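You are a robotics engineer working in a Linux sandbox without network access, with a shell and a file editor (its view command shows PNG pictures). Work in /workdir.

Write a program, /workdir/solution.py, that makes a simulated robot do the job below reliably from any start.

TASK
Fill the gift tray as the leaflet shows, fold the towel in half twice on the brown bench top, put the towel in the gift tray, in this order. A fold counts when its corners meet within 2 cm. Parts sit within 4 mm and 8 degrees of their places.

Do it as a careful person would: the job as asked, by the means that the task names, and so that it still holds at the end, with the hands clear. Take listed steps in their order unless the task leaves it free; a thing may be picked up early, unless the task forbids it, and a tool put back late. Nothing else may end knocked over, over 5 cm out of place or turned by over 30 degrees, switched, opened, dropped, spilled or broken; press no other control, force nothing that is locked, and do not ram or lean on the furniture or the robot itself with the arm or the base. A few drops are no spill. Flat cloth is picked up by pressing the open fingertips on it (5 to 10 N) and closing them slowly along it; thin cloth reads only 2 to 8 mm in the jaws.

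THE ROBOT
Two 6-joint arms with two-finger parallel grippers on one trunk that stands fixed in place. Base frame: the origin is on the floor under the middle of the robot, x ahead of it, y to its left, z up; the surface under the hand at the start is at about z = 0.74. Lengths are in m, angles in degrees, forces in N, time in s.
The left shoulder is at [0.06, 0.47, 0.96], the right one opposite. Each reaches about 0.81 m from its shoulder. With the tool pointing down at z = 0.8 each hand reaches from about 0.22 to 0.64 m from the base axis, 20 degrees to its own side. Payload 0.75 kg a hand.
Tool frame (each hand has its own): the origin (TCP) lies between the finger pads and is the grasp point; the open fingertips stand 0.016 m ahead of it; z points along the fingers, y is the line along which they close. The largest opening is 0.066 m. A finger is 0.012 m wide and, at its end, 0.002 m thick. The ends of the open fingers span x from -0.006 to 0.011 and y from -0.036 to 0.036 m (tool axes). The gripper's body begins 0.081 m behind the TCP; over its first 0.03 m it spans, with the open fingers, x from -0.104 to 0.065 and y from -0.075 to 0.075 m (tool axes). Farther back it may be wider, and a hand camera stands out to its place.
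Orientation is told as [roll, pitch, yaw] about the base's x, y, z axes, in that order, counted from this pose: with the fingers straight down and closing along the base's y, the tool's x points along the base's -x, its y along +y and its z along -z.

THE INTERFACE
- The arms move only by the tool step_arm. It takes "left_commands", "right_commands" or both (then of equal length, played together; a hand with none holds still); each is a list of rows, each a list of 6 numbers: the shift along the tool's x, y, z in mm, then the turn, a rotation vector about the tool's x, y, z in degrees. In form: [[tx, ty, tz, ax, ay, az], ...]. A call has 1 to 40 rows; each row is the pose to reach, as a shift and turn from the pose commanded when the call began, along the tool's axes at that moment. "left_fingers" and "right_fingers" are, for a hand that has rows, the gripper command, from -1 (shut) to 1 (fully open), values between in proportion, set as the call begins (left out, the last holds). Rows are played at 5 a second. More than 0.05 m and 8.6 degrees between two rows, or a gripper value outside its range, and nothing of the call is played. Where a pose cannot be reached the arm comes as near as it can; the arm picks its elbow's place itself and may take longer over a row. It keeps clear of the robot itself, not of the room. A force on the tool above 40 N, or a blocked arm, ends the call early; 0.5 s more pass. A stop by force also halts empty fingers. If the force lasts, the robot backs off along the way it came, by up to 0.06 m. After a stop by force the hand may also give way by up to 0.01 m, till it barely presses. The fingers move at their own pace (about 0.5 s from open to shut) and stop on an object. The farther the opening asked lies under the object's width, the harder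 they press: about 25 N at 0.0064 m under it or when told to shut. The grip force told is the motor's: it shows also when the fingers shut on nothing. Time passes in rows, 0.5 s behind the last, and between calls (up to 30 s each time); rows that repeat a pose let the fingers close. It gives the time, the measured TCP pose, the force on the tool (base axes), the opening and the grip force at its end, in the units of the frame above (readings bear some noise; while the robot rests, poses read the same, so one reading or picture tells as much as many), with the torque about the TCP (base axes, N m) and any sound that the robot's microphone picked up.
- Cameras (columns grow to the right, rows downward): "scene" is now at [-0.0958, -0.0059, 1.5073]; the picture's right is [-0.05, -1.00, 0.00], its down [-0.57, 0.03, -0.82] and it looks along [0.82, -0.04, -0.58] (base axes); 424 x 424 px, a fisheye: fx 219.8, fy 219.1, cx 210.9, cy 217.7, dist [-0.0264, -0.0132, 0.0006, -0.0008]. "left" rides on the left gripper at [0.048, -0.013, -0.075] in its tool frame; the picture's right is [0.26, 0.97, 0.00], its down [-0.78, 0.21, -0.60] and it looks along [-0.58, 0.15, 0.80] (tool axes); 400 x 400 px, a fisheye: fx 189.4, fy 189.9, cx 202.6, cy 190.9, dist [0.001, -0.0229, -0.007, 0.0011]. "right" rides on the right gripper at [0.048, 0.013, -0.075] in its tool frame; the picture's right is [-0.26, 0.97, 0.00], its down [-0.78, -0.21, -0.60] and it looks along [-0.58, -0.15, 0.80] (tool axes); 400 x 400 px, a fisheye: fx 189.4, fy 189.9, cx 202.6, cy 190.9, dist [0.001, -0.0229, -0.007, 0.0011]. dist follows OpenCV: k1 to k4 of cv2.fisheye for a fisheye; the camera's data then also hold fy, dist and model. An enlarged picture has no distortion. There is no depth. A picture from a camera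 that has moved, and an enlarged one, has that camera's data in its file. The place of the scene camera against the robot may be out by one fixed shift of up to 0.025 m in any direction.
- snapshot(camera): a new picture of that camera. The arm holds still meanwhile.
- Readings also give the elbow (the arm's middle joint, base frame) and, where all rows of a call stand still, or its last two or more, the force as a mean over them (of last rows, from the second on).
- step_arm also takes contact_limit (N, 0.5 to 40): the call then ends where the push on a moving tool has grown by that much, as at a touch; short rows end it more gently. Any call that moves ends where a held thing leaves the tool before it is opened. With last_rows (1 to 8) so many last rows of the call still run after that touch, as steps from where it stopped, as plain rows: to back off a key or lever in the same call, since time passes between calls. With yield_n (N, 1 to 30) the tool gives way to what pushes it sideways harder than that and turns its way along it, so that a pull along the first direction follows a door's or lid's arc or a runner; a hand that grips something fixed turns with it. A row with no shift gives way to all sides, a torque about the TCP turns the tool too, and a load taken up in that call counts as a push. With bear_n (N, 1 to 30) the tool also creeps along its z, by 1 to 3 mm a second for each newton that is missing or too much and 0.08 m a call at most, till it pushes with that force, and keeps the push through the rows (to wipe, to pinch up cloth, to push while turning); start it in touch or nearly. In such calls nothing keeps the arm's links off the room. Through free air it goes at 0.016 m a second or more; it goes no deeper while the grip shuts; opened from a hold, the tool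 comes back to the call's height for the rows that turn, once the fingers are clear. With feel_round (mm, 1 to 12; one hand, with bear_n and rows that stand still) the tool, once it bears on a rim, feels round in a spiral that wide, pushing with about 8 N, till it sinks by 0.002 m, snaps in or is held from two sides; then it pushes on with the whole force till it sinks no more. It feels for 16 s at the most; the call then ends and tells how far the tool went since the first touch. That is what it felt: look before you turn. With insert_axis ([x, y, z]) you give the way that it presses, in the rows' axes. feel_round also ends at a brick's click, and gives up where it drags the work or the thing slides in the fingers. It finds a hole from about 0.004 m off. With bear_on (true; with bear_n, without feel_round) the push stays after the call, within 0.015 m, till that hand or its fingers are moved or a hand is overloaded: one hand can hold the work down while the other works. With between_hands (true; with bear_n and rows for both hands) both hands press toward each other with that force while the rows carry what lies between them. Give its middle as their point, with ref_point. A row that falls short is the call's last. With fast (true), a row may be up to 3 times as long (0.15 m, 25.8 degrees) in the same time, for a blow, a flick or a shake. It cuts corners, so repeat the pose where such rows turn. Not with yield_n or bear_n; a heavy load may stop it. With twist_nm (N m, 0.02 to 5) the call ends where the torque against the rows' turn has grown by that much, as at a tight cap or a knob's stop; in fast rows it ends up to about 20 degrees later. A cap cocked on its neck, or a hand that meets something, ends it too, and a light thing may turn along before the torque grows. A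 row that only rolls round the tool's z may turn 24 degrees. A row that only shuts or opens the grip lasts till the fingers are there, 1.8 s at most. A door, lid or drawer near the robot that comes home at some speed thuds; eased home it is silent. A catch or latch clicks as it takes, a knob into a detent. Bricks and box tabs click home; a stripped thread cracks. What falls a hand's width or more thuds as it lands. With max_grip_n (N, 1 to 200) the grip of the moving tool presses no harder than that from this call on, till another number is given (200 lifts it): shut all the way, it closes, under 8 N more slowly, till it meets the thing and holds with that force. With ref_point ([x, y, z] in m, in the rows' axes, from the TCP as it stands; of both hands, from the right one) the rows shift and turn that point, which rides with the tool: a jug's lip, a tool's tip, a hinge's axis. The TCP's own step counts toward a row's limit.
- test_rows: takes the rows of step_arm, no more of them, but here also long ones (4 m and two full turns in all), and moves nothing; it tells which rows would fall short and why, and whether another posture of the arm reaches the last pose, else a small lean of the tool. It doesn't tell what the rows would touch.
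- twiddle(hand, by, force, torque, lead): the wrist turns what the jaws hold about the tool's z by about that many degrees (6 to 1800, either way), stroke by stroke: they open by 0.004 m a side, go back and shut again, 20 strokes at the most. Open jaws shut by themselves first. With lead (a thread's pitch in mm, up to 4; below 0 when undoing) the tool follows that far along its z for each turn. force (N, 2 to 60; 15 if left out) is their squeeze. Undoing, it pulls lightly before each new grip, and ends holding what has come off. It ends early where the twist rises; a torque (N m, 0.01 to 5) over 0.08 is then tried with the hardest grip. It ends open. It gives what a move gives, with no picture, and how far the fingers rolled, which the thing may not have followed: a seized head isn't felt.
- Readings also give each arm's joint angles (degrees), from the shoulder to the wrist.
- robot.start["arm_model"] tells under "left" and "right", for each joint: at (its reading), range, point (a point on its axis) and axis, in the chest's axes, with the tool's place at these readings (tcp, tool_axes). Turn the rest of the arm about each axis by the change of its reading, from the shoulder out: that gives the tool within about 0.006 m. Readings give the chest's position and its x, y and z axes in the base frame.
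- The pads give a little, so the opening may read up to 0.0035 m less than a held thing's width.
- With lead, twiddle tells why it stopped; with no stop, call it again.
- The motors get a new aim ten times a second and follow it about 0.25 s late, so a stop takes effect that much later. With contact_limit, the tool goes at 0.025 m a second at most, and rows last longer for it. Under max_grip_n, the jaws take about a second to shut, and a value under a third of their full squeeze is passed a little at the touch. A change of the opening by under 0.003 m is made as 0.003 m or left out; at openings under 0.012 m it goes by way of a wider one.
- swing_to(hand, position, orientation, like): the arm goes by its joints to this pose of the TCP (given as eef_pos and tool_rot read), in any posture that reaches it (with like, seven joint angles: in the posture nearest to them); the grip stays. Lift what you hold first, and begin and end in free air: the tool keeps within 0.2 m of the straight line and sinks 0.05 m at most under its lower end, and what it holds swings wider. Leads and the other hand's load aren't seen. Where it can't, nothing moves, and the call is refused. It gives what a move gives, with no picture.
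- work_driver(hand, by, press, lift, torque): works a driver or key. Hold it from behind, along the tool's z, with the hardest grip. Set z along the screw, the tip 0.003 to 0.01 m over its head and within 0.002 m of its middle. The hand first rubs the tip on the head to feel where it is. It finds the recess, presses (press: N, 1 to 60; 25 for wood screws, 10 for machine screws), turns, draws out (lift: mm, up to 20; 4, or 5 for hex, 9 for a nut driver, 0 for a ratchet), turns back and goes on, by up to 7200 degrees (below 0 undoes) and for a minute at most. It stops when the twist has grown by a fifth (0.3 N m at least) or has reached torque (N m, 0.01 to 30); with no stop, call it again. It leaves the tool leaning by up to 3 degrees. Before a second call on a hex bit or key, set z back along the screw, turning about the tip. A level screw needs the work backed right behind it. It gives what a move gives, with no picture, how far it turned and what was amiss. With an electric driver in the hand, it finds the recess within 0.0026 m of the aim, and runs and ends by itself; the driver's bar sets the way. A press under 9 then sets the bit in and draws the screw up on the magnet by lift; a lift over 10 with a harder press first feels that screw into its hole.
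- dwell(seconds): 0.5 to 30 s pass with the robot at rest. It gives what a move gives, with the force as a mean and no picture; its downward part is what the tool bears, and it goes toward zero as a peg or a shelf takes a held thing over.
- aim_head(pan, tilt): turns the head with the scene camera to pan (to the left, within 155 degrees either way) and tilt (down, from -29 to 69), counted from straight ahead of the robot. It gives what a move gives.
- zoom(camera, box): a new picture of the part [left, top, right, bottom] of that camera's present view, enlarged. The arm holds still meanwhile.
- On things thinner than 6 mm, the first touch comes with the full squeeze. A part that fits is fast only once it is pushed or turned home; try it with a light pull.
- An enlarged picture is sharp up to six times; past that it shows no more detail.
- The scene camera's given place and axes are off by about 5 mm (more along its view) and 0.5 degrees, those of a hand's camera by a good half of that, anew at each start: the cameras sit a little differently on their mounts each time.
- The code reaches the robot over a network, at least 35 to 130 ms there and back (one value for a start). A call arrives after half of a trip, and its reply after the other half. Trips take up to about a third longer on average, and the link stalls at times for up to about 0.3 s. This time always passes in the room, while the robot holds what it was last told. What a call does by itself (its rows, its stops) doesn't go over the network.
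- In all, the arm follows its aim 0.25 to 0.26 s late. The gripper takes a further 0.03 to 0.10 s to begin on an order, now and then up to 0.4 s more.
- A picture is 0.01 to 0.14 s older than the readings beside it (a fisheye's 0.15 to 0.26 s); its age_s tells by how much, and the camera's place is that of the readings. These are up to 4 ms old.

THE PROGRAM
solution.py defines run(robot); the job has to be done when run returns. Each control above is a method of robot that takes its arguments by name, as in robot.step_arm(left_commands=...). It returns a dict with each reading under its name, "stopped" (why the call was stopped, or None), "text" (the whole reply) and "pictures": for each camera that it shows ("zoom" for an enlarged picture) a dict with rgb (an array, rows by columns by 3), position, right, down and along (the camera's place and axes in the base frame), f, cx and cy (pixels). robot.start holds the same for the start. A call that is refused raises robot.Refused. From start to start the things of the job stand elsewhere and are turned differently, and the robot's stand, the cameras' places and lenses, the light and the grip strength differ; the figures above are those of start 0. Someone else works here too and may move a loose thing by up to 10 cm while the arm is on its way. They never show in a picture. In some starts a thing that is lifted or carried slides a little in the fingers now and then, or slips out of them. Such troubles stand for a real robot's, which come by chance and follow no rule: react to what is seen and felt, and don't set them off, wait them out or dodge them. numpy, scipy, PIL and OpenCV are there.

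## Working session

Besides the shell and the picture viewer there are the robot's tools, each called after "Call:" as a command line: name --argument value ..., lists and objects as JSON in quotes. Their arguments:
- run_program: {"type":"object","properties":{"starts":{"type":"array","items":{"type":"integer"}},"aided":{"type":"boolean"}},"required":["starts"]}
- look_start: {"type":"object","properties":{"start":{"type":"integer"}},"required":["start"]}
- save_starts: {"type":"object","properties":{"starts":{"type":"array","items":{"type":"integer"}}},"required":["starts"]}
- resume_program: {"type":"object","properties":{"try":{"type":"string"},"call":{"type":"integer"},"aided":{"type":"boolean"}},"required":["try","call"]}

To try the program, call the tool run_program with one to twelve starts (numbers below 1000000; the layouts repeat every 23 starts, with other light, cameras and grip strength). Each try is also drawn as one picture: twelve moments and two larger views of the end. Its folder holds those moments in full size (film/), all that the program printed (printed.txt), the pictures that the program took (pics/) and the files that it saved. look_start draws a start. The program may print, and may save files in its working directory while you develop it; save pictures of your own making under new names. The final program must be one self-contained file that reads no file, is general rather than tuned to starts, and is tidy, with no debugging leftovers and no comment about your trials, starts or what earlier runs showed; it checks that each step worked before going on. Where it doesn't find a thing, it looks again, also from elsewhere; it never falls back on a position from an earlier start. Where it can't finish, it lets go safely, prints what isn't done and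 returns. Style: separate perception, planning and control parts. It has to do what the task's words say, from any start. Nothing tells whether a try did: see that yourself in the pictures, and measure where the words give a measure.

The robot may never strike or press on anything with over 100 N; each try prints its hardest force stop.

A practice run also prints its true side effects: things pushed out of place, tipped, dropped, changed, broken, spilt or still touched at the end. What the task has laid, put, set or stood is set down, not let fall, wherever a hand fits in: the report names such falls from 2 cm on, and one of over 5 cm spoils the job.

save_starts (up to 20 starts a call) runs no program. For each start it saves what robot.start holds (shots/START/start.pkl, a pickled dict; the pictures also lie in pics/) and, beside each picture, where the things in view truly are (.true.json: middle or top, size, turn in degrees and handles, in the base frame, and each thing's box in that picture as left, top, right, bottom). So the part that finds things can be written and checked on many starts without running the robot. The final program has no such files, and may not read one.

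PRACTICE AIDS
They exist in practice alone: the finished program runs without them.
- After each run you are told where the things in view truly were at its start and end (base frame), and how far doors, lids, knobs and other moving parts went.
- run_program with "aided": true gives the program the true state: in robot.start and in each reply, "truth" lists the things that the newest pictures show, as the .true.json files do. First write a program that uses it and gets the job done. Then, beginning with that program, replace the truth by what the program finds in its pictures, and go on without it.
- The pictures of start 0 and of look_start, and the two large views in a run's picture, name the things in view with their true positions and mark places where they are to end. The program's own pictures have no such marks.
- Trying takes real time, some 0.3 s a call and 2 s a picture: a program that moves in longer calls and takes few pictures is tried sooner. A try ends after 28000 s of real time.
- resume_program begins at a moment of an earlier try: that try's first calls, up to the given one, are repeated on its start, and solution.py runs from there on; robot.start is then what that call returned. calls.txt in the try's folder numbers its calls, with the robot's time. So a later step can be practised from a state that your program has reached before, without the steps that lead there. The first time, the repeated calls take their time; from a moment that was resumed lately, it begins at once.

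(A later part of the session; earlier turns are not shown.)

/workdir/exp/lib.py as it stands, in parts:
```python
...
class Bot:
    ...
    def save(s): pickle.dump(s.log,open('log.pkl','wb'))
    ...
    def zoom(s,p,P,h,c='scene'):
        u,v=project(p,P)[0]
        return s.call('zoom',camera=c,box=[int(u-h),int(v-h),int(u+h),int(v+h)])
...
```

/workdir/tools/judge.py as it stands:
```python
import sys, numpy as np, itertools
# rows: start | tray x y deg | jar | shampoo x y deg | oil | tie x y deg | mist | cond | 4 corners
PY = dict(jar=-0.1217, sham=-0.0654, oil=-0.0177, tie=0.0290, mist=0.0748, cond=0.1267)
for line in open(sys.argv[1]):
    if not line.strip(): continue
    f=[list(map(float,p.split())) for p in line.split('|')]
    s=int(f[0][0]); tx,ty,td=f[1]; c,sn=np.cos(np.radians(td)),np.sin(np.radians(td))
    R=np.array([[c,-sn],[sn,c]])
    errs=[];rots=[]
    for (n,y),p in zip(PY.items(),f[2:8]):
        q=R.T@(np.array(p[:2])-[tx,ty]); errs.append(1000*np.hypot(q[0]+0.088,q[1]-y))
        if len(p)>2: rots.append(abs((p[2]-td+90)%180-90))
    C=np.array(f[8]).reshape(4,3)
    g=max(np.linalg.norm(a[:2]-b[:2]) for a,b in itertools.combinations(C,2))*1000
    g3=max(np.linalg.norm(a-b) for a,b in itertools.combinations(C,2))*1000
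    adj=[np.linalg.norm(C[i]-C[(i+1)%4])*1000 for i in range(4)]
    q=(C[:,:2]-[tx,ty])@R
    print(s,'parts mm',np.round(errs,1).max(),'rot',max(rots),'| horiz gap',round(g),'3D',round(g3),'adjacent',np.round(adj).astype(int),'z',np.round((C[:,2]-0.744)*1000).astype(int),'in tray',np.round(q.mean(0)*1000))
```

Call:
run_program --starts '[231,232,233,234,235,236,237,238,239,240,241,242]'

```text
start 231: the program ran to its end; ended at 997 s after 472 calls; force stops 0; side effects: none; picture: runs/111_start231/film.png
truly, at the start (base frame, m): gift tray middle [0.532, -0.267, 0.76], turned -95.0 degrees; hair mask jar middle [0.364, 0.114, 0.765], turned 147.0 degrees; shampoo bar box middle [0.431, 0.013, 0.775], turned 162.0 degrees; hair oil bottle middle [0.644, 0.155, 0.785], turned 2.0 degrees; hair tie box middle [0.48, 0.089, 0.78], turned -3.0 degrees; hair mist bottle middle [0.636, -0.016, 0.789], turned -88.0 degrees; conditioner bottle middle [0.606, 0.064, 0.799], turned 85.0 degrees; towel middle [0.485, 0.382, 0.758], its own corners [[0.395, 0.468, 0.775], [0.488, 0.401, 0.743], [0.653, 0.297, 0.743], [0.413, 0.232, 0.743]], 36% lying open; brown bench top top [0.655, 0.12, 0.74], turned -90.0 degrees; gift tray top [0.529, -0.3, 0.744], turned -95.0 degrees
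truly, at the end (base frame, m): gift tray middle [0.532, -0.268, 0.76], turned -95.0 degrees; hair mask jar middle [0.418, -0.169, 0.769], turned 22.0 degrees; shampoo bar box middle [0.475, -0.174, 0.779], turned 85.0 degrees; hair oil bottle middle [0.521, -0.178, 0.789], turned -68.0 degrees; hair tie box middle [0.568, -0.183, 0.784], turned -96.0 degrees; hair mist bottle middle [0.614, -0.186, 0.793], turned -179.0 degrees; conditioner bottle middle [0.666, -0.19, 0.803], turned 50.0 degrees; towel middle [0.55, -0.301, 0.756], its own corners [[0.657, -0.229, 0.771], [0.661, -0.243, 0.746], [0.661, -0.227, 0.747], [0.657, -0.225, 0.759]], 27% lying open; brown bench top top [0.655, 0.12, 0.74], turned -90.0 degrees; gift tray top [0.529, -0.3, 0.744], turned -95.0 degrees; wide lock lid middle [0.5, -0.795, 0.757], turned -99.0 degrees; sun fluid box middle [0.585, -0.72, 0.789], turned -75.0 degrees
The gift tray is filled, with the folded towel in it.

start 232: the program ran to its end; ended at 714 s after 350 calls; force stops 0; side effects: none; picture: runs/111_start232/film.png
truly, at the start (base frame, m): gift tray middle [0.449, -0.286, 0.76], turned 91.0 degrees; hair mask jar middle [0.4, -0.053, 0.765], turned 105.0 degrees; shampoo bar box middle [0.33, -0.08, 0.775], turned -94.0 degrees; hair oil bottle middle [0.508, -0.047, 0.785], turned -54.0 degrees; hair tie box middle [0.509, 0.024, 0.78], turned 73.0 degrees; hair mist bottle middle [0.579, -0.033, 0.789], turned -59.0 degrees; conditioner bottle middle [0.283, 0.023, 0.799], turned -172.0 degrees; towel middle [0.404, 0.304, 0.757], its own corners [[0.321, 0.422, 0.743], [0.414, 0.324, 0.743], [0.549, 0.192, 0.743], [0.3, 0.17, 0.743]], 36% lying open; brown bench top top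 [0.605, 0.02, 0.74], turned -90.0 degrees; gift tray top [0.449, -0.253, 0.744], turned 91.0 degrees; gift set leaflet middle [0.754, -0.242, 0.873], turned -85.0 degrees
truly, at the end (base frame, m): gift tray middle [0.449, -0.286, 0.76], turned 91.0 degrees; hair mask jar middle [0.573, -0.373, 0.769], turned 90.0 degrees; shampoo bar box middle [0.516, -0.373, 0.779], turned -90.0 degrees; hair oil bottle middle [0.468, -0.374, 0.789], turned -99.0 degrees; hair tie box middle [0.421, -0.375, 0.784], turned 90.0 degrees; hair mist bottle middle [0.375, -0.374, 0.793], turned -133.0 degrees; conditioner bottle middle [0.323, -0.376, 0.803], turned 143.0 degrees; towel middle [0.463, -0.249, 0.755], its own corners [[0.575, -0.181, 0.771], [0.565, -0.176, 0.747], [0.56, -0.166, 0.749], [0.573, -0.166, 0.754]], 27% lying open; brown bench top top [0.605, 0.02, 0.74], turned -90.0 degrees; gift tray top [0.449, -0.253, 0.744], turned 91.0 degrees; sun fluid box middle [0.535, -0.82, 0.789], turned -75.0 degrees; wide lock lid middle [0.45, -0.895, 0.757], turned -99.0 degrees
The gift tray is filled, with the folded towel in it.

start 233: the program ran to its end; ended at 971 s after 473 calls; force stops 0; side effects: none; picture: runs/111_start233/film.png
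truly, at the start (base frame, m): gift tray middle [0.514, -0.301, 0.76], turned 5.0 degrees; hair mask jar middle [0.325, -0.06, 0.765], turned 24.0 degrees; shampoo bar box middle [0.459, 0.03, 0.775], turned 87.0 degrees; hair oil bottle middle [0.49, -0.069, 0.785], turned 140.0 degrees; hair tie box middle [0.415, -0.057, 0.78], turned -67.0 degrees; hair mist bottle middle [0.596, -0.05, 0.789], turned -71.0 degrees; conditioner bottle middle [0.604, 0.024, 0.799], turned 5.0 degrees; towel middle [0.454, 0.331, 0.757], its own corners [[0.343, 0.429, 0.743], [0.462, 0.356, 0.743], [0.618, 0.244, 0.743], [0.375, 0.184, 0.743]], 37% lying open; brown bench top top [0.655, 0.07, 0.74], turned -90.0 degrees; gift tray top [0.547, -0.298, 0.744], turned 5.0 degrees
truly, at the end (base frame, m): gift tray middle [0.509, -0.302, 0.76], turned 4.0 degrees; hair mask jar middle [0.429, -0.43, 0.769], turned 28.0 degrees; shampoo bar box middle [0.426, -0.373, 0.779], turned -177.0 degrees; hair oil bottle middle [0.423, -0.326, 0.789], turned 174.0 degrees; hair tie box middle [0.419, -0.279, 0.784], turned -177.0 degrees; hair mist bottle middle [0.416, -0.233, 0.793], turned -23.0 degrees; conditioner bottle middle [0.412, -0.181, 0.803], turned -65.0 degrees; towel middle [0.544, -0.309, 0.756], its own corners [[0.633, -0.398, 0.767], [0.619, -0.407, 0.747], [0.634, -0.4, 0.747], [0.635, -0.415, 0.759]], 27% lying open; brown bench top top [0.655, 0.07, 0.74], turned -90.0 degrees; gift tray top [0.542, -0.3, 0.744], turned 4.0 degrees; wide lock lid middle [0.5, -0.845, 0.757], turned -99.0 degrees; sun fluid box middle [0.585, -0.77, 0.789], turned -75.0 degrees
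Setback: the shampoo bar box meets the rim of its pocket.
Setback: a layer of the towel slipped from the fingers.
The gift tray is filled, with the folded towel in it.

start 234: the program ran to its end; ended at 814 s after 408 calls; force stops 0; side effects: none; picture: runs/111_start234/film.png
truly, at the start (base frame, m): gift tray middle [0.478, -0.363, 0.76], turned -142.0 degrees; hair mask jar middle [0.312, -0.037, 0.765], turned 173.0 degrees; shampoo bar box middle [0.582, -0.044, 0.775], turned -75.0 degrees; hair oil bottle middle [0.498, -0.001, 0.785], turned -76.0 degrees; hair tie box middle [0.437, 0.035, 0.78], turned 178.0 degrees; hair mist bottle middle [0.56, -0.122, 0.789], turned -100.0 degrees; conditioner bottle middle [0.487, -0.079, 0.799], turned -165.0 degrees; towel middle [0.41, 0.303, 0.757], its own corners [[0.314, 0.411, 0.743], [0.417, 0.325, 0.743], [0.562, 0.206, 0.743], [0.318, 0.168, 0.743]], 37% lying open; brown bench top top [0.605, 0.02, 0.74], turned -90.0 degrees; gift tray top [0.452, -0.384, 0.744], turned -142.0 degrees
truly, at the end (base frame, m): gift tray middle [0.477, -0.364, 0.76], turned -142.0 degrees; hair mask jar middle [0.471, -0.215, 0.769], turned 122.0 degrees; shampoo bar box middle [0.504, -0.258, 0.779], turned 38.0 degrees; hair oil bottle middle [0.536, -0.296, 0.789], turned -112.0 degrees; hair tie box middle [0.564, -0.333, 0.784], turned -142.0 degrees; hair mist bottle middle [0.592, -0.368, 0.793], turned 178.0 degrees; conditioner bottle middle [0.624, -0.408, 0.803], turned 129.0 degrees; towel middle [0.467, -0.393, 0.757], its own corners [[0.585, -0.431, 0.787], [0.585, -0.427, 0.747], [0.594, -0.429, 0.747], [0.591, -0.424, 0.755]], 27% lying open; brown bench top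 top [0.605, 0.02, 0.74], turned -90.0 degrees; gift tray top [0.451, -0.385, 0.744], turned -142.0 degrees; sun fluid box middle [0.535, -0.82, 0.789], turned -75.0 degrees; wide lock lid middle [0.45, -0.895, 0.757], turned -99.0 degrees
The gift tray is filled, with the folded towel in it.

start 235: the program ran to its end; ended at 990 s after 457 calls; force stops 0; side effects: none; picture: runs/111_start235/film.png
truly, at the start (base frame, m): gift tray middle [0.513, -0.359, 0.76], turned -97.0 degrees; hair mask jar middle [0.302, -0.076, 0.765], turned 32.0 degrees; shampoo bar box middle [0.616, -0.07, 0.775], turned 171.0 degrees; hair oil bottle middle [0.308, 0.063, 0.785], turned -99.0 degrees; hair tie box middle [0.566, -0.183, 0.78], turned 177.0 degrees; hair mist bottle middle [0.558, -0.02, 0.789], turned -61.0 degrees; conditioner bottle middle [0.439, -0.046, 0.799], turned -15.0 degrees; towel middle [0.461, 0.293, 0.759], its own corners [[0.336, 0.363, 0.743], [0.461, 0.311, 0.743], [0.623, 0.232, 0.743], [0.39, 0.14, 0.743]], 35% lying open; brown bench top top [0.605, 0.02, 0.74], turned -90.0 degrees; gift tray top [0.509, -0.392, 0.744], turned -97.0 degrees
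truly, at the end (base frame, m): gift tray middle [0.519, -0.359, 0.76], turned -98.0 degrees; hair mask jar middle [0.411, -0.255, 0.769], turned 40.0 degrees; shampoo bar box middle [0.465, -0.263, 0.779], turned 82.0 degrees; hair oil bottle middle [0.514, -0.269, 0.789], turned -163.0 degrees; hair tie box middle [0.561, -0.275, 0.784], turned -97.0 degrees; hair mist bottle middle [0.605, -0.281, 0.793], turned -68.0 degrees; conditioner bottle middle [0.657, -0.287, 0.803], turned -52.0 degrees; towel middle [0.535, -0.386, 0.755], its own corners [[0.653, -0.336, 0.762], [0.646, -0.333, 0.747], [0.656, -0.324, 0.748], [0.656, -0.324, 0.757]], 27% lying open; brown bench top top [0.605, 0.02, 0.74], turned -90.0 degrees; gift tray top [0.515, -0.391, 0.744], turned -98.0 degrees; sun fluid box middle [0.535, -0.82, 0.789], turned -75.0 degrees; wide lock lid middle [0.45, -0.895, 0.757], turned -99.0 degrees
Setback: the arm stopped in row 6 (right hand): the held thing left the tool; the commanded pose is now the measured one.
Setback: the hair mask jar is not where it was.
The gift tray is filled, with the folded towel in it.

start 236: the program ran to its end; ended at 752 s after 357 calls; force stops 0; side effects: none; picture: runs/111_start236/film.png
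truly, at the start (base frame, m): gift tray middle [0.453, -0.351, 0.76], turned 79.0 degrees; hair mask jar middle [0.401, 0.001, 0.765], turned 70.0 degrees; shampoo bar box middle [0.292, -0.13, 0.775], turned -47.0 degrees; hair oil bottle middle [0.462, -0.153, 0.785], turned -167.0 degrees; hair tie box middle [0.515, -0.036, 0.78], turned -120.0 degrees; hair mist bottle middle [0.6, -0.008, 0.789], turned -84.0 degrees; conditioner bottle middle [0.616, -0.088, 0.799], turned 164.0 degrees; towel middle [0.375, 0.266, 0.759], its own corners [[0.261, 0.33, 0.767], [0.369, 0.286, 0.743], [0.527, 0.227, 0.743], [0.339, 0.105, 0.743]], 34% lying open; brown bench top top [0.605, 0.02, 0.74], turned -90.0 degrees; gift tray top [0.46, -0.319, 0.744], turned 79.0 degrees
truly, at the end (base frame, m): gift tray middle [0.453, -0.352, 0.76], turned 79.0 degrees; hair mask jar middle [0.556, -0.462, 0.769], turned 28.0 degrees; shampoo bar box middle [0.5, -0.451, 0.779], turned -102.0 degrees; hair oil bottle middle [0.453, -0.441, 0.789], turned 136.0 degrees; hair tie box middle [0.407, -0.433, 0.784], turned -101.0 degrees; hair mist bottle middle [0.363, -0.422, 0.793], turned 175.0 degrees; conditioner bottle middle [0.311, -0.414, 0.803], turned 63.0 degrees; towel middle [0.478, -0.32, 0.756], its own corners [[0.594, -0.264, 0.77], [0.595, -0.267, 0.747], [0.599, -0.26, 0.75], [0.595, -0.259, 0.758]], 27% lying open; brown bench top top [0.605, 0.02, 0.74], turned -90.0 degrees; gift tray top [0.459, -0.319, 0.744], turned 79.0 degrees; sun fluid box middle [0.535, -0.82, 0.789], turned -75.0 degrees; wide lock lid middle [0.45, -0.895, 0.757], turned -99.0 degrees
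The gift tray is filled, with the folded towel in it.

start 237: the program ran to its end; ended at 847 s after 374 calls; force stops 0; side effects: none; picture: runs/111_start237/film.png
truly, at the start (base frame, m): gift tray middle [0.491, -0.361, 0.76], turned 92.0 degrees; hair mask jar middle [0.285, -0.173, 0.765], turned 172.0 degrees; shampoo bar box middle [0.525, -0.011, 0.775], turned -5.0 degrees; hair oil bottle middle [0.431, 0.008, 0.785], turned -104.0 degrees; hair tie box middle [0.51, -0.147, 0.78], turned -41.0 degrees; hair mist bottle middle [0.614, -0.089, 0.789], turned -109.0 degrees; conditioner bottle middle [0.623, -0.163, 0.799], turned 27.0 degrees; towel middle [0.433, 0.261, 0.757], its own corners [[0.295, 0.322, 0.743], [0.431, 0.282, 0.743], [0.604, 0.21, 0.743], [0.375, 0.106, 0.743]], 36% lying open; brown bench top top [0.605, 0.02, 0.74], turned -90.0 degrees; gift tray top [0.49, -0.328, 0.744], turned 92.0 degrees
truly, at the end (base frame, m): gift tray middle [0.488, -0.361, 0.76], turned 92.0 degrees; hair mask jar middle [0.614, -0.445, 0.769], turned 158.0 degrees; shampoo bar box middle [0.556, -0.446, 0.779], turned 92.0 degrees; hair oil bottle middle [0.508, -0.448, 0.789], turned -147.0 degrees; hair tie box middle [0.461, -0.45, 0.784], turned -88.0 degrees; hair mist bottle middle [0.416, -0.452, 0.793], turned 178.0 degrees; conditioner bottle middle [0.364, -0.453, 0.803], turned -61.0 degrees; towel middle [0.505, -0.324, 0.756], its own corners [[0.61, -0.249, 0.771], [0.605, -0.246, 0.747], [0.608, -0.238, 0.75], [0.608, -0.238, 0.76]], 28% lying open; brown bench top top [0.605, 0.02, 0.74], turned -90.0 degrees; gift tray top [0.487, -0.328, 0.744], turned 92.0 degrees; sun fluid box middle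 [0.535, -0.82, 0.789], turned -75.0 degrees; wide lock lid middle [0.45, -0.895, 0.757], turned -99.0 degrees
The gift tray is filled, with the folded towel in it.

start 238: the program ran to its end; ended at 688 s after 349 calls; force stops 0; side effects: none; picture: runs/111_start238/film.png
truly, at the start (base frame, m): gift tray middle [0.475, -0.491, 0.76], turned -64.0 degrees; hair mask jar middle [0.444, -0.115, 0.765], turned -96.0 degrees; shampoo bar box middle [0.404, -0.274, 0.775], turned 165.0 degrees; hair oil bottle middle [0.275, -0.068, 0.785], turned 37.0 degrees; hair tie box middle [0.333, -0.139, 0.78], turned 71.0 degrees; hair mist bottle middle [0.523, -0.187, 0.789], turned -119.0 degrees; conditioner bottle middle [0.594, -0.158, 0.799], turned -87.0 degrees; towel middle [0.477, 0.162, 0.757], its own corners [[0.38, 0.271, 0.743], [0.486, 0.183, 0.743], [0.594, 0.053, 0.743], [0.385, 0.018, 0.743]], 37% lying open; brown bench top top [0.605, -0.08, 0.74], turned -90.0 degrees; gift tray top [0.489, -0.52, 0.744], turned -64.0 degrees
truly, at the end (base frame, m): gift tray middle [0.472, -0.491, 0.76], turned -64.0 degrees; hair mask jar middle [0.325, -0.464, 0.769], turned -160.0 degrees; shampoo bar box middle [0.375, -0.439, 0.779], turned 116.0 degrees; hair oil bottle middle [0.419, -0.419, 0.789], turned 2.0 degrees; hair tie box middle [0.46, -0.398, 0.784], turned -66.0 degrees; hair mist bottle middle [0.501, -0.38, 0.793], turned -129.0 degrees; conditioner bottle middle [0.549, -0.356, 0.803], turned -113.0 degrees; towel middle [0.476, -0.529, 0.756], its own corners [[0.41, -0.638, 0.768], [0.415, -0.638, 0.747], [0.416, -0.649, 0.749], [0.418, -0.648, 0.757]], 28% lying open; brown bench top top [0.605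, -0.08, 0.74], turned -90.0 degrees; gift tray top [0.487, -0.52, 0.744], turned -64.0 degrees
The gift tray is filled, with the folded towel in it.

start 239: the program ran to its end; ended at 716 s after 355 calls; force stops 0; side effects: none; picture: runs/111_start239/film.png
truly, at the start (base frame, m): gift tray middle [0.452, -0.403, 0.76], turned -96.0 degrees; hair mask jar middle [0.475, -0.152, 0.765], turned -27.0 degrees; shampoo bar box middle [0.639, -0.148, 0.775], turned -19.0 degrees; hair oil bottle middle [0.375, -0.085, 0.785], turned -126.0 degrees; hair tie box middle [0.277, -0.152, 0.78], turned -11.0 degrees; hair mist bottle middle [0.529, -0.218, 0.789], turned -63.0 degrees; conditioner bottle middle [0.615, -0.063, 0.799], turned 174.0 degrees; towel middle [0.361, 0.162, 0.758], its own corners [[0.245, 0.245, 0.743], [0.364, 0.182, 0.743], [0.526, 0.079, 0.743], [0.287, 0.011, 0.743]], 36% lying open; brown bench top top [0.605, -0.08, 0.74], turned -90.0 degrees; gift tray top [0.449, -0.436, 0.744], turned -96.0 degrees
truly, at the end (base frame, m): gift tray middle [0.45, -0.403, 0.76], turned -95.0 degrees; hair mask jar middle [0.337, -0.304, 0.769], turned -63.0 degrees; shampoo bar box middle [0.393, -0.31, 0.779], turned -95.0 degrees; hair oil bottle middle [0.441, -0.314, 0.789], turned -177.0 degrees; hair tie box middle [0.487, -0.319, 0.784], turned 84.0 degrees; hair mist bottle middle [0.532, -0.323, 0.793], turned -84.0 degrees; conditioner bottle middle [0.584, -0.328, 0.803], turned -161.0 degrees; towel middle [0.444, -0.444, 0.756], its own corners [[0.331, -0.503, 0.766], [0.335, -0.5, 0.747], [0.328, -0.511, 0.748], [0.327, -0.511, 0.761]], 27% lying open; brown bench top top [0.605, -0.08, 0.74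], turned -90.0 degrees; gift tray top [0.447, -0.436, 0.744], turned -95.0 degrees
The gift tray is filled, with the folded towel in it.

start 240: the program ran to its end; ended at 767 s after 377 calls; force stops 0; side effects: none; picture: runs/111_start240/film.png
truly, at the start (base frame, m): gift tray middle [0.478, -0.345, 0.76], turned -5.0 degrees; hair mask jar middle [0.304, -0.05, 0.765], turned -170.0 degrees; shampoo bar box middle [0.471, 0.058, 0.775], turned 73.0 degrees; hair oil bottle middle [0.421, -0.09, 0.785], turned -14.0 degrees; hair tie box middle [0.526, -0.119, 0.78], turned -69.0 degrees; hair mist bottle middle [0.498, -0.021, 0.789], turned -75.0 degrees; conditioner bottle middle [0.603, -0.099, 0.799], turned 2.0 degrees; towel middle [0.376, 0.276, 0.758], its own corners [[0.275, 0.381, 0.743], [0.384, 0.295, 0.743], [0.523, 0.169, 0.743], [0.274, 0.146, 0.743]], 37% lying open; brown bench top top [0.605, 0.02, 0.74], turned -90.0 degrees; gift tray top [0.51, -0.348, 0.744], turned -5.0 degrees
truly, at the end (base frame, m): gift tray middle [0.476, -0.346, 0.76], turned -5.0 degrees; hair mask jar middle [0.378, -0.46, 0.769], turned 171.0 degrees; shampoo bar box middle [0.383, -0.404, 0.779], turned -5.0 degrees; hair oil bottle middle [0.388, -0.356, 0.789], turned 12.0 degrees; hair tie box middle [0.39, -0.31, 0.784], turned -5.0 degrees; hair mist bottle middle [0.395, -0.263, 0.793], turned -59.0 degrees; conditioner bottle middle [0.399, -0.212, 0.803], turned 43.0 degrees; towel middle [0.512, -0.356, 0.756], its own corners [[0.582, -0.462, 0.775], [0.575, -0.467, 0.747], [0.585, -0.465, 0.747], [0.586, -0.455, 0.766]], 27% lying open; brown bench top top [0.605, 0.02, 0.74], turned -90.0 degrees; gift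 tray top [0.509, -0.349, 0.744], turned -5.0 degrees; sun fluid box middle [0.535, -0.82, 0.789], turned -75.0 degrees; wide lock lid middle [0.45, -0.895, 0.757], turned -99.0 degrees
The gift tray is filled, with the folded towel in it.

start 241: the program ran to its end; ended at 883 s after 449 calls; force stops 0; side effects: none; picture: runs/111_start241/film.png
truly, at the start (base frame, m): gift tray middle [0.489, -0.276, 0.76], turned -159.0 degrees; hair mask jar middle [0.309, -0.003, 0.765], turned -157.0 degrees; shampoo bar box middle [0.361, 0.098, 0.775], turned 6.0 degrees; hair oil bottle middle [0.692, 0.11, 0.785], turned -28.0 degrees; hair tie box middle [0.559, 0.016, 0.78], turned 94.0 degrees; hair mist bottle middle [0.582, 0.088, 0.789], turned -115.0 degrees; conditioner bottle middle [0.481, -0.038, 0.799], turned 172.0 degrees; towel middle [0.417, 0.367, 0.758], its own corners [[0.304, 0.456, 0.743], [0.422, 0.387, 0.743], [0.578, 0.286, 0.743], [0.34, 0.218, 0.743]], 37% lying open; brown bench top top [0.605, 0.12, 0.74], turned -90.0 degrees; gift tray top [0.458, -0.288, 0.744], turned -159.0 degrees
truly, at the end (base frame, m): gift tray middle [0.49, -0.276, 0.76], turned -159.0 degrees; hair mask jar middle [0.528, -0.13, 0.769], turned 149.0 degrees; shampoo bar box middle [0.548, -0.182, 0.779], turned 21.0 degrees; hair oil bottle middle [0.565, -0.227, 0.789], turned -52.0 degrees; hair tie box middle [0.582, -0.271, 0.784], turned 21.0 degrees; hair mist bottle middle [0.6, -0.313, 0.793], turned 146.0 degrees; conditioner bottle middle [0.619, -0.362, 0.803], turned 178.0 degrees; towel middle [0.473, -0.298, 0.756], its own corners [[0.578, -0.369, 0.773], [0.573, -0.37, 0.746], [0.583, -0.372, 0.748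], [0.581, -0.365, 0.761]], 27% lying open; brown bench top top [0.605, 0.12, 0.74], turned -90.0 degrees; gift tray top [0.459, -0.288, 0.744], turned -159.0 degrees; sun fluid box middle [0.535, -0.72, 0.789], turned -75.0 degrees; wide lock lid middle [0.45, -0.795, 0.757], turned -99.0 degrees; tall security case middle [0.555, -0.81, 0.783], turned -78.0 degrees
The gift tray is filled, with the folded towel in it.

start 242: the program ran to its end; ended at 798 s after 391 calls; force stops 0; side effects: none; picture: runs/111_start242/film.png
truly, at the start (base frame, m): gift tray middle [0.428, -0.246, 0.76], turned -90.0 degrees; hair mask jar middle [0.351, -0.063, 0.765], turned -108.0 degrees; shampoo bar box middle [0.395, 0.144, 0.775], turned -47.0 degrees; hair oil bottle middle [0.491, 0.089, 0.785], turned -55.0 degrees; hair tie box middle [0.318, 0.084, 0.78], turned -28.0 degrees; hair mist bottle middle [0.451, -0.005, 0.789], turned -66.0 degrees; conditioner bottle middle [0.552, 0.053, 0.799], turned -78.0 degrees; towel middle [0.335, 0.352, 0.758], its own corners [[0.257, 0.47, 0.743], [0.342, 0.371, 0.743], [0.459, 0.218, 0.743], [0.216, 0.231, 0.743]], 37% lying open; brown bench top top [0.555, 0.12, 0.74], turned -90.0 degrees; gift tray top [0.428, -0.279, 0.744], turned -90.0 degrees
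truly, at the end (base frame, m): gift tray middle [0.427, -0.246, 0.76], turned -90.0 degrees; hair mask jar middle [0.305, -0.158, 0.769], turned -108.0 degrees; shampoo bar box middle [0.361, -0.158, 0.779], turned -90.0 degrees; hair oil bottle middle [0.409, -0.157, 0.789], turned -99.0 degrees; hair tie box middle [0.457, -0.157, 0.784], turned -90.0 degrees; hair mist bottle middle [0.502, -0.157, 0.793], turned -94.0 degrees; conditioner bottle middle [0.554, -0.157, 0.803], turned -122.0 degrees; towel middle [0.444, -0.271, 0.756], its own corners [[0.552, -0.199, 0.769], [0.55, -0.204, 0.747], [0.552, -0.193, 0.747], [0.549, -0.193, 0.763]], 27% lying open; brown bench top top [0.555, 0.12, 0.74], turned -90.0 degrees; gift tray top [0.427, -0.279, 0.744], turned -90.0 degrees; sun fluid box middle [0.485, -0.72, 0.789], turned -75.0 degrees; wide lock lid middle [0.4, -0.795, 0.757], turned -99.0 degrees; tall security case middle [0.505, -0.81, 0.783], turned -78.0 degrees
The gift tray is filled, with the folded towel in it.
```

```bash
cd /workdir; cat > /tmp/b111.txt <<'E'
231|0.532 -0.268 -95|0.418 -0.169|0.475 -0.174 85|0.521 -0.178|0.568 -0.183 -96|0.614 -0.186|0.666 -0.19|0.657 -0.229 0.771 0.661 -0.243 0.746 0.661 -0.227 0.747 0.657 -0.225 0.759
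232|0.449 -0.286 91|0.573 -0.373|0.516 -0.373 -90|0.468 -0.374|0.421 -0.375 90|0.375 -0.374|0.323 -0.376|0.575 -0.181 0.771 0.565 -0.176 0.747 0.56 -0.166 0.749 0.573 -0.166 0.754
233|0.509 -0.302 4|0.429 -0.43|0.426 -0.373 -177|0.423 -0.326|0.419 -0.279 -177|0.416 -0.233|0.412 -0.181|0.633 -0.398 0.767 0.619 -0.407 0.747 0.634 -0.4 0.747 0.635 -0.415 0.759
234|0.477 -0.364 -142|0.471 -0.215|0.504 -0.258 38|0.536 -0.296|0.564 -0.333 -142|0.592 -0.368|0.624 -0.408|0.585 -0.431 0.787 0.585 -0.427 0.747 0.594 -0.429 0.747 0.591 -0.424 0.755
235|0.519 -0.359 -98|0.411 -0.255|0.465 -0.263 82|0.514 -0.269|0.561 -0.275 -97|0.605 -0.281|0.657 -0.287|0.653 -0.336 0.762 0.646 -0.333 0.747 0.656 -0.324 0.748 0.656 -0.324 0.757
236|0.453 -0.352 79|0.556 -0.462|0.5 -0.451 -102|0.453 -0.441|0.407 -0.433 -101|0.363 -0.422|0.311 -0.414|0.594 -0.264 0.77 0.595 -0.267 0.747 0.599 -0.26 0.75 0.595 -0.259 0.758
237|0.488 -0.361 92|0.614 -0.445|0.556 -0.446 92|0.508 -0.448|0.461 -0.45 -88|0.416 -0.452|0.364 -0.453|0.61 -0.249 0.771 0.605 -0.246 0.747 0.608 -0.238 0.75 0.608 -0.238 0.76
238|0.472 -0.491 -64|0.325 -0.464|0.375 -0.439 116|0.419 -0.419|0.46 -0.398 -66|0.501 -0.38|0.549 -0.356|0.41 -0.638 0.768 0.415 -0.638 0.747 0.416 -0.649 0.749 0.418 -0.648 0.757
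239|0.45 -0.403 -95|0.337 -0.304|0.393 -0.31 -95|0.441 -0.314|0.487 -0.319 84|0.532 -0.323|0.584 -0.328|0.331 -0.503 0.766 0.335 -0.5 0.747 0.328 -0.511 0.748 0.327 -0.511 0.761
240|0.476 -0.346 -5|0.378 -0.46|0.383 -0.404 -5|0.388 -0.356|0.39 -0.31 -5|0.395 -0.263|0.399 -0.212|0.582 -0.462 0.775 0.575 -0.467 0.747 0.585 -0.465 0.747 0.586 -0.455 0.766
241|0.49 -0.276 -159|0.528 -0.13|0.548 -0.182 21|0.565 -0.227|0.582 -0.271 21|0.6 -0.313|0.619 -0.362|0.578 -0.369 0.773 0.573 -0.37 0.746 0.583 -0.372 0.748 0.581 -0.365 0.761
242|0.427 -0.246 -90|0.305 -0.158|0.361 -0.158 -90|0.409 -0.157|0.457 -0.157 -90|0.502 -0.157|0.554 -0.157|0.552 -0.199 0.769 0.55 -0.204 0.747 0.552 -0.193 0.747 0.549 -0.193 0.763
E
python3 tools/judge.py /tmp/b111.txt
python3 - <<'E'
from PIL import Image,ImageDraw
import glob
W=Image.new('RGB',(340*4,340*3))
for i,s in enumerate(range(231,243)):
    p=sorted(glob.glob(f'/workdir/runs/111_start{s}/pics/*zoom.png'))[-1]
    m=Image.open(p).convert('RGB').resize((340,340)); ImageDraw.Draw(m).text((4,4),str(s),fill='yellow')
    W.paste(m,((i%4)*340,(i//4)*340))
W.save('/tmp/m111.png')
E
cmp solution.py runs/111_start242/solution.py && echo same; grep -nE "open\(|note\(|stat\(|DEV|truth|pickle|imwrite|\.save\(" solution.py | head; grep -n "^import\|^from\|print(" solution.py
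```

```text
231 parts mm 1.4 rot 1.0 | horiz gap 18 3D 29 adjacent [29 16 13 13] z [27  2  3 15] in tray [-48. 123.]
232 parts mm 1.5 rot 1.0 | horiz gap 21 3D 31 adjacent [26 11 14 23] z [27  3  5 10] in tray [ 112. -121.]
233 parts mm 0.8 rot 1.0 | horiz gap 18 3D 26 adjacent [26 17 19 19] z [23  3  3 15] in tray [ 114. -111.]
234 parts mm 2.1 rot 0.0 | horiz gap 9 3D 41 adjacent [40  9 10 33] z [43  3  3 11] in tray [-49. 119.]
235 parts mm 2.5 rot 1.0 | horiz gap 13 3D 19 adjacent [17 13  9 13] z [18  3  4 13] in tray [-48. 128.]
236 parts mm 2.1 rot 1.0 | horiz gap 8 3D 23 adjacent [23  9  9 13] z [26  3  6 14] in tray [ 115. -123.]
237 parts mm 1.3 rot 0.0 | horiz gap 11 3D 25 adjacent [25  9 10 16] z [27  3  6 16] in tray [ 114. -124.]
238 parts mm 1.7 rot 2.0 | horiz gap 13 3D 23 adjacent [22 11  8 17] z [24  3  5 13] in tray [ 112. -118.]
239 parts mm 1.6 rot 1.0 | horiz gap 14 3D 20 adjacent [20 13 13 10] z [22  3  4 17] in tray [ 113. -110.]
240 parts mm 1.2 rot 0.0 | horiz gap 16 3D 29 adjacent [29 10 21 12] z [31  3  3 22] in tray [ 116. -107.]
241 parts mm 1.7 rot 0.0 | horiz gap 10 3D 27 adjacent [27 10 15 13] z [29  2  4 17] in tray [-50. 119.]
242 parts mm 1.4 rot 0.0 | horiz gap 11 3D 23 adjacent [23 11 16  9] z [25  3  3 19] in tray [-49. 124.]
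same
3:import contextlib
4:import copy
5:import dataclasses
6:import functools
7:import itertools
8:from dataclasses import dataclass
10:import cv2
11:import numpy as np
12:from scipy.ndimage import gaussian_filter1d, maximum_filter1d
13:from scipy.optimize import least_squares
14:from scipy.spatial import KDTree
15:from scipy.spatial.transform import Rotation
2505:            print(f"Setback: {setback}.")
3104:        print(f"Giving up: {trouble}.")
3110:        print(f"Not done: {'; '.join(undone)}.")
3112:        print("The gift tray is filled, with the folded towel in it.")
```

View /tmp/m111.png

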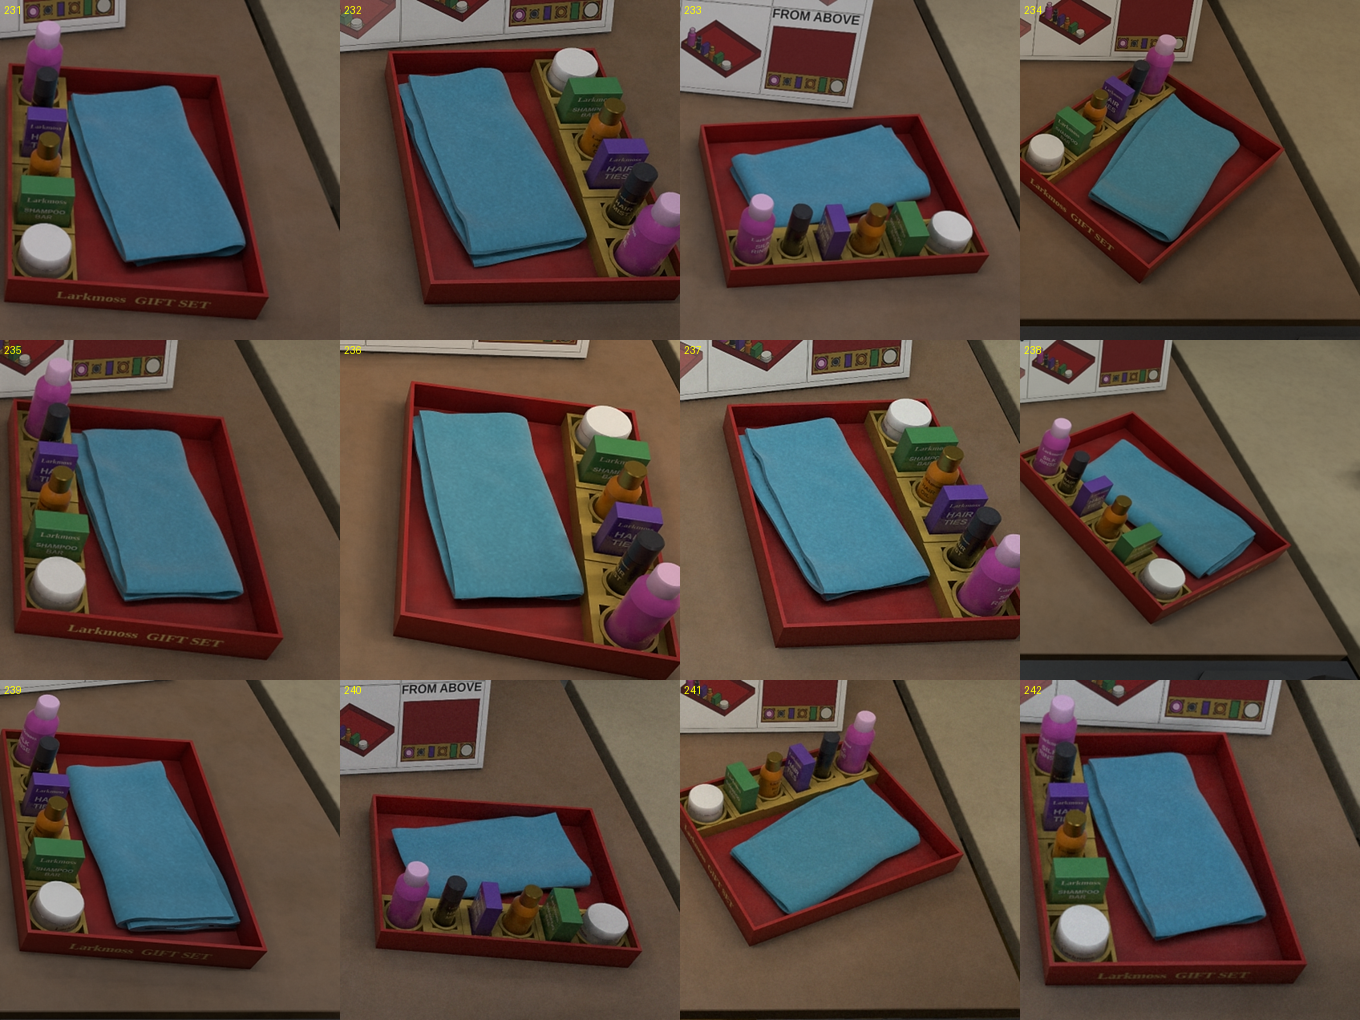

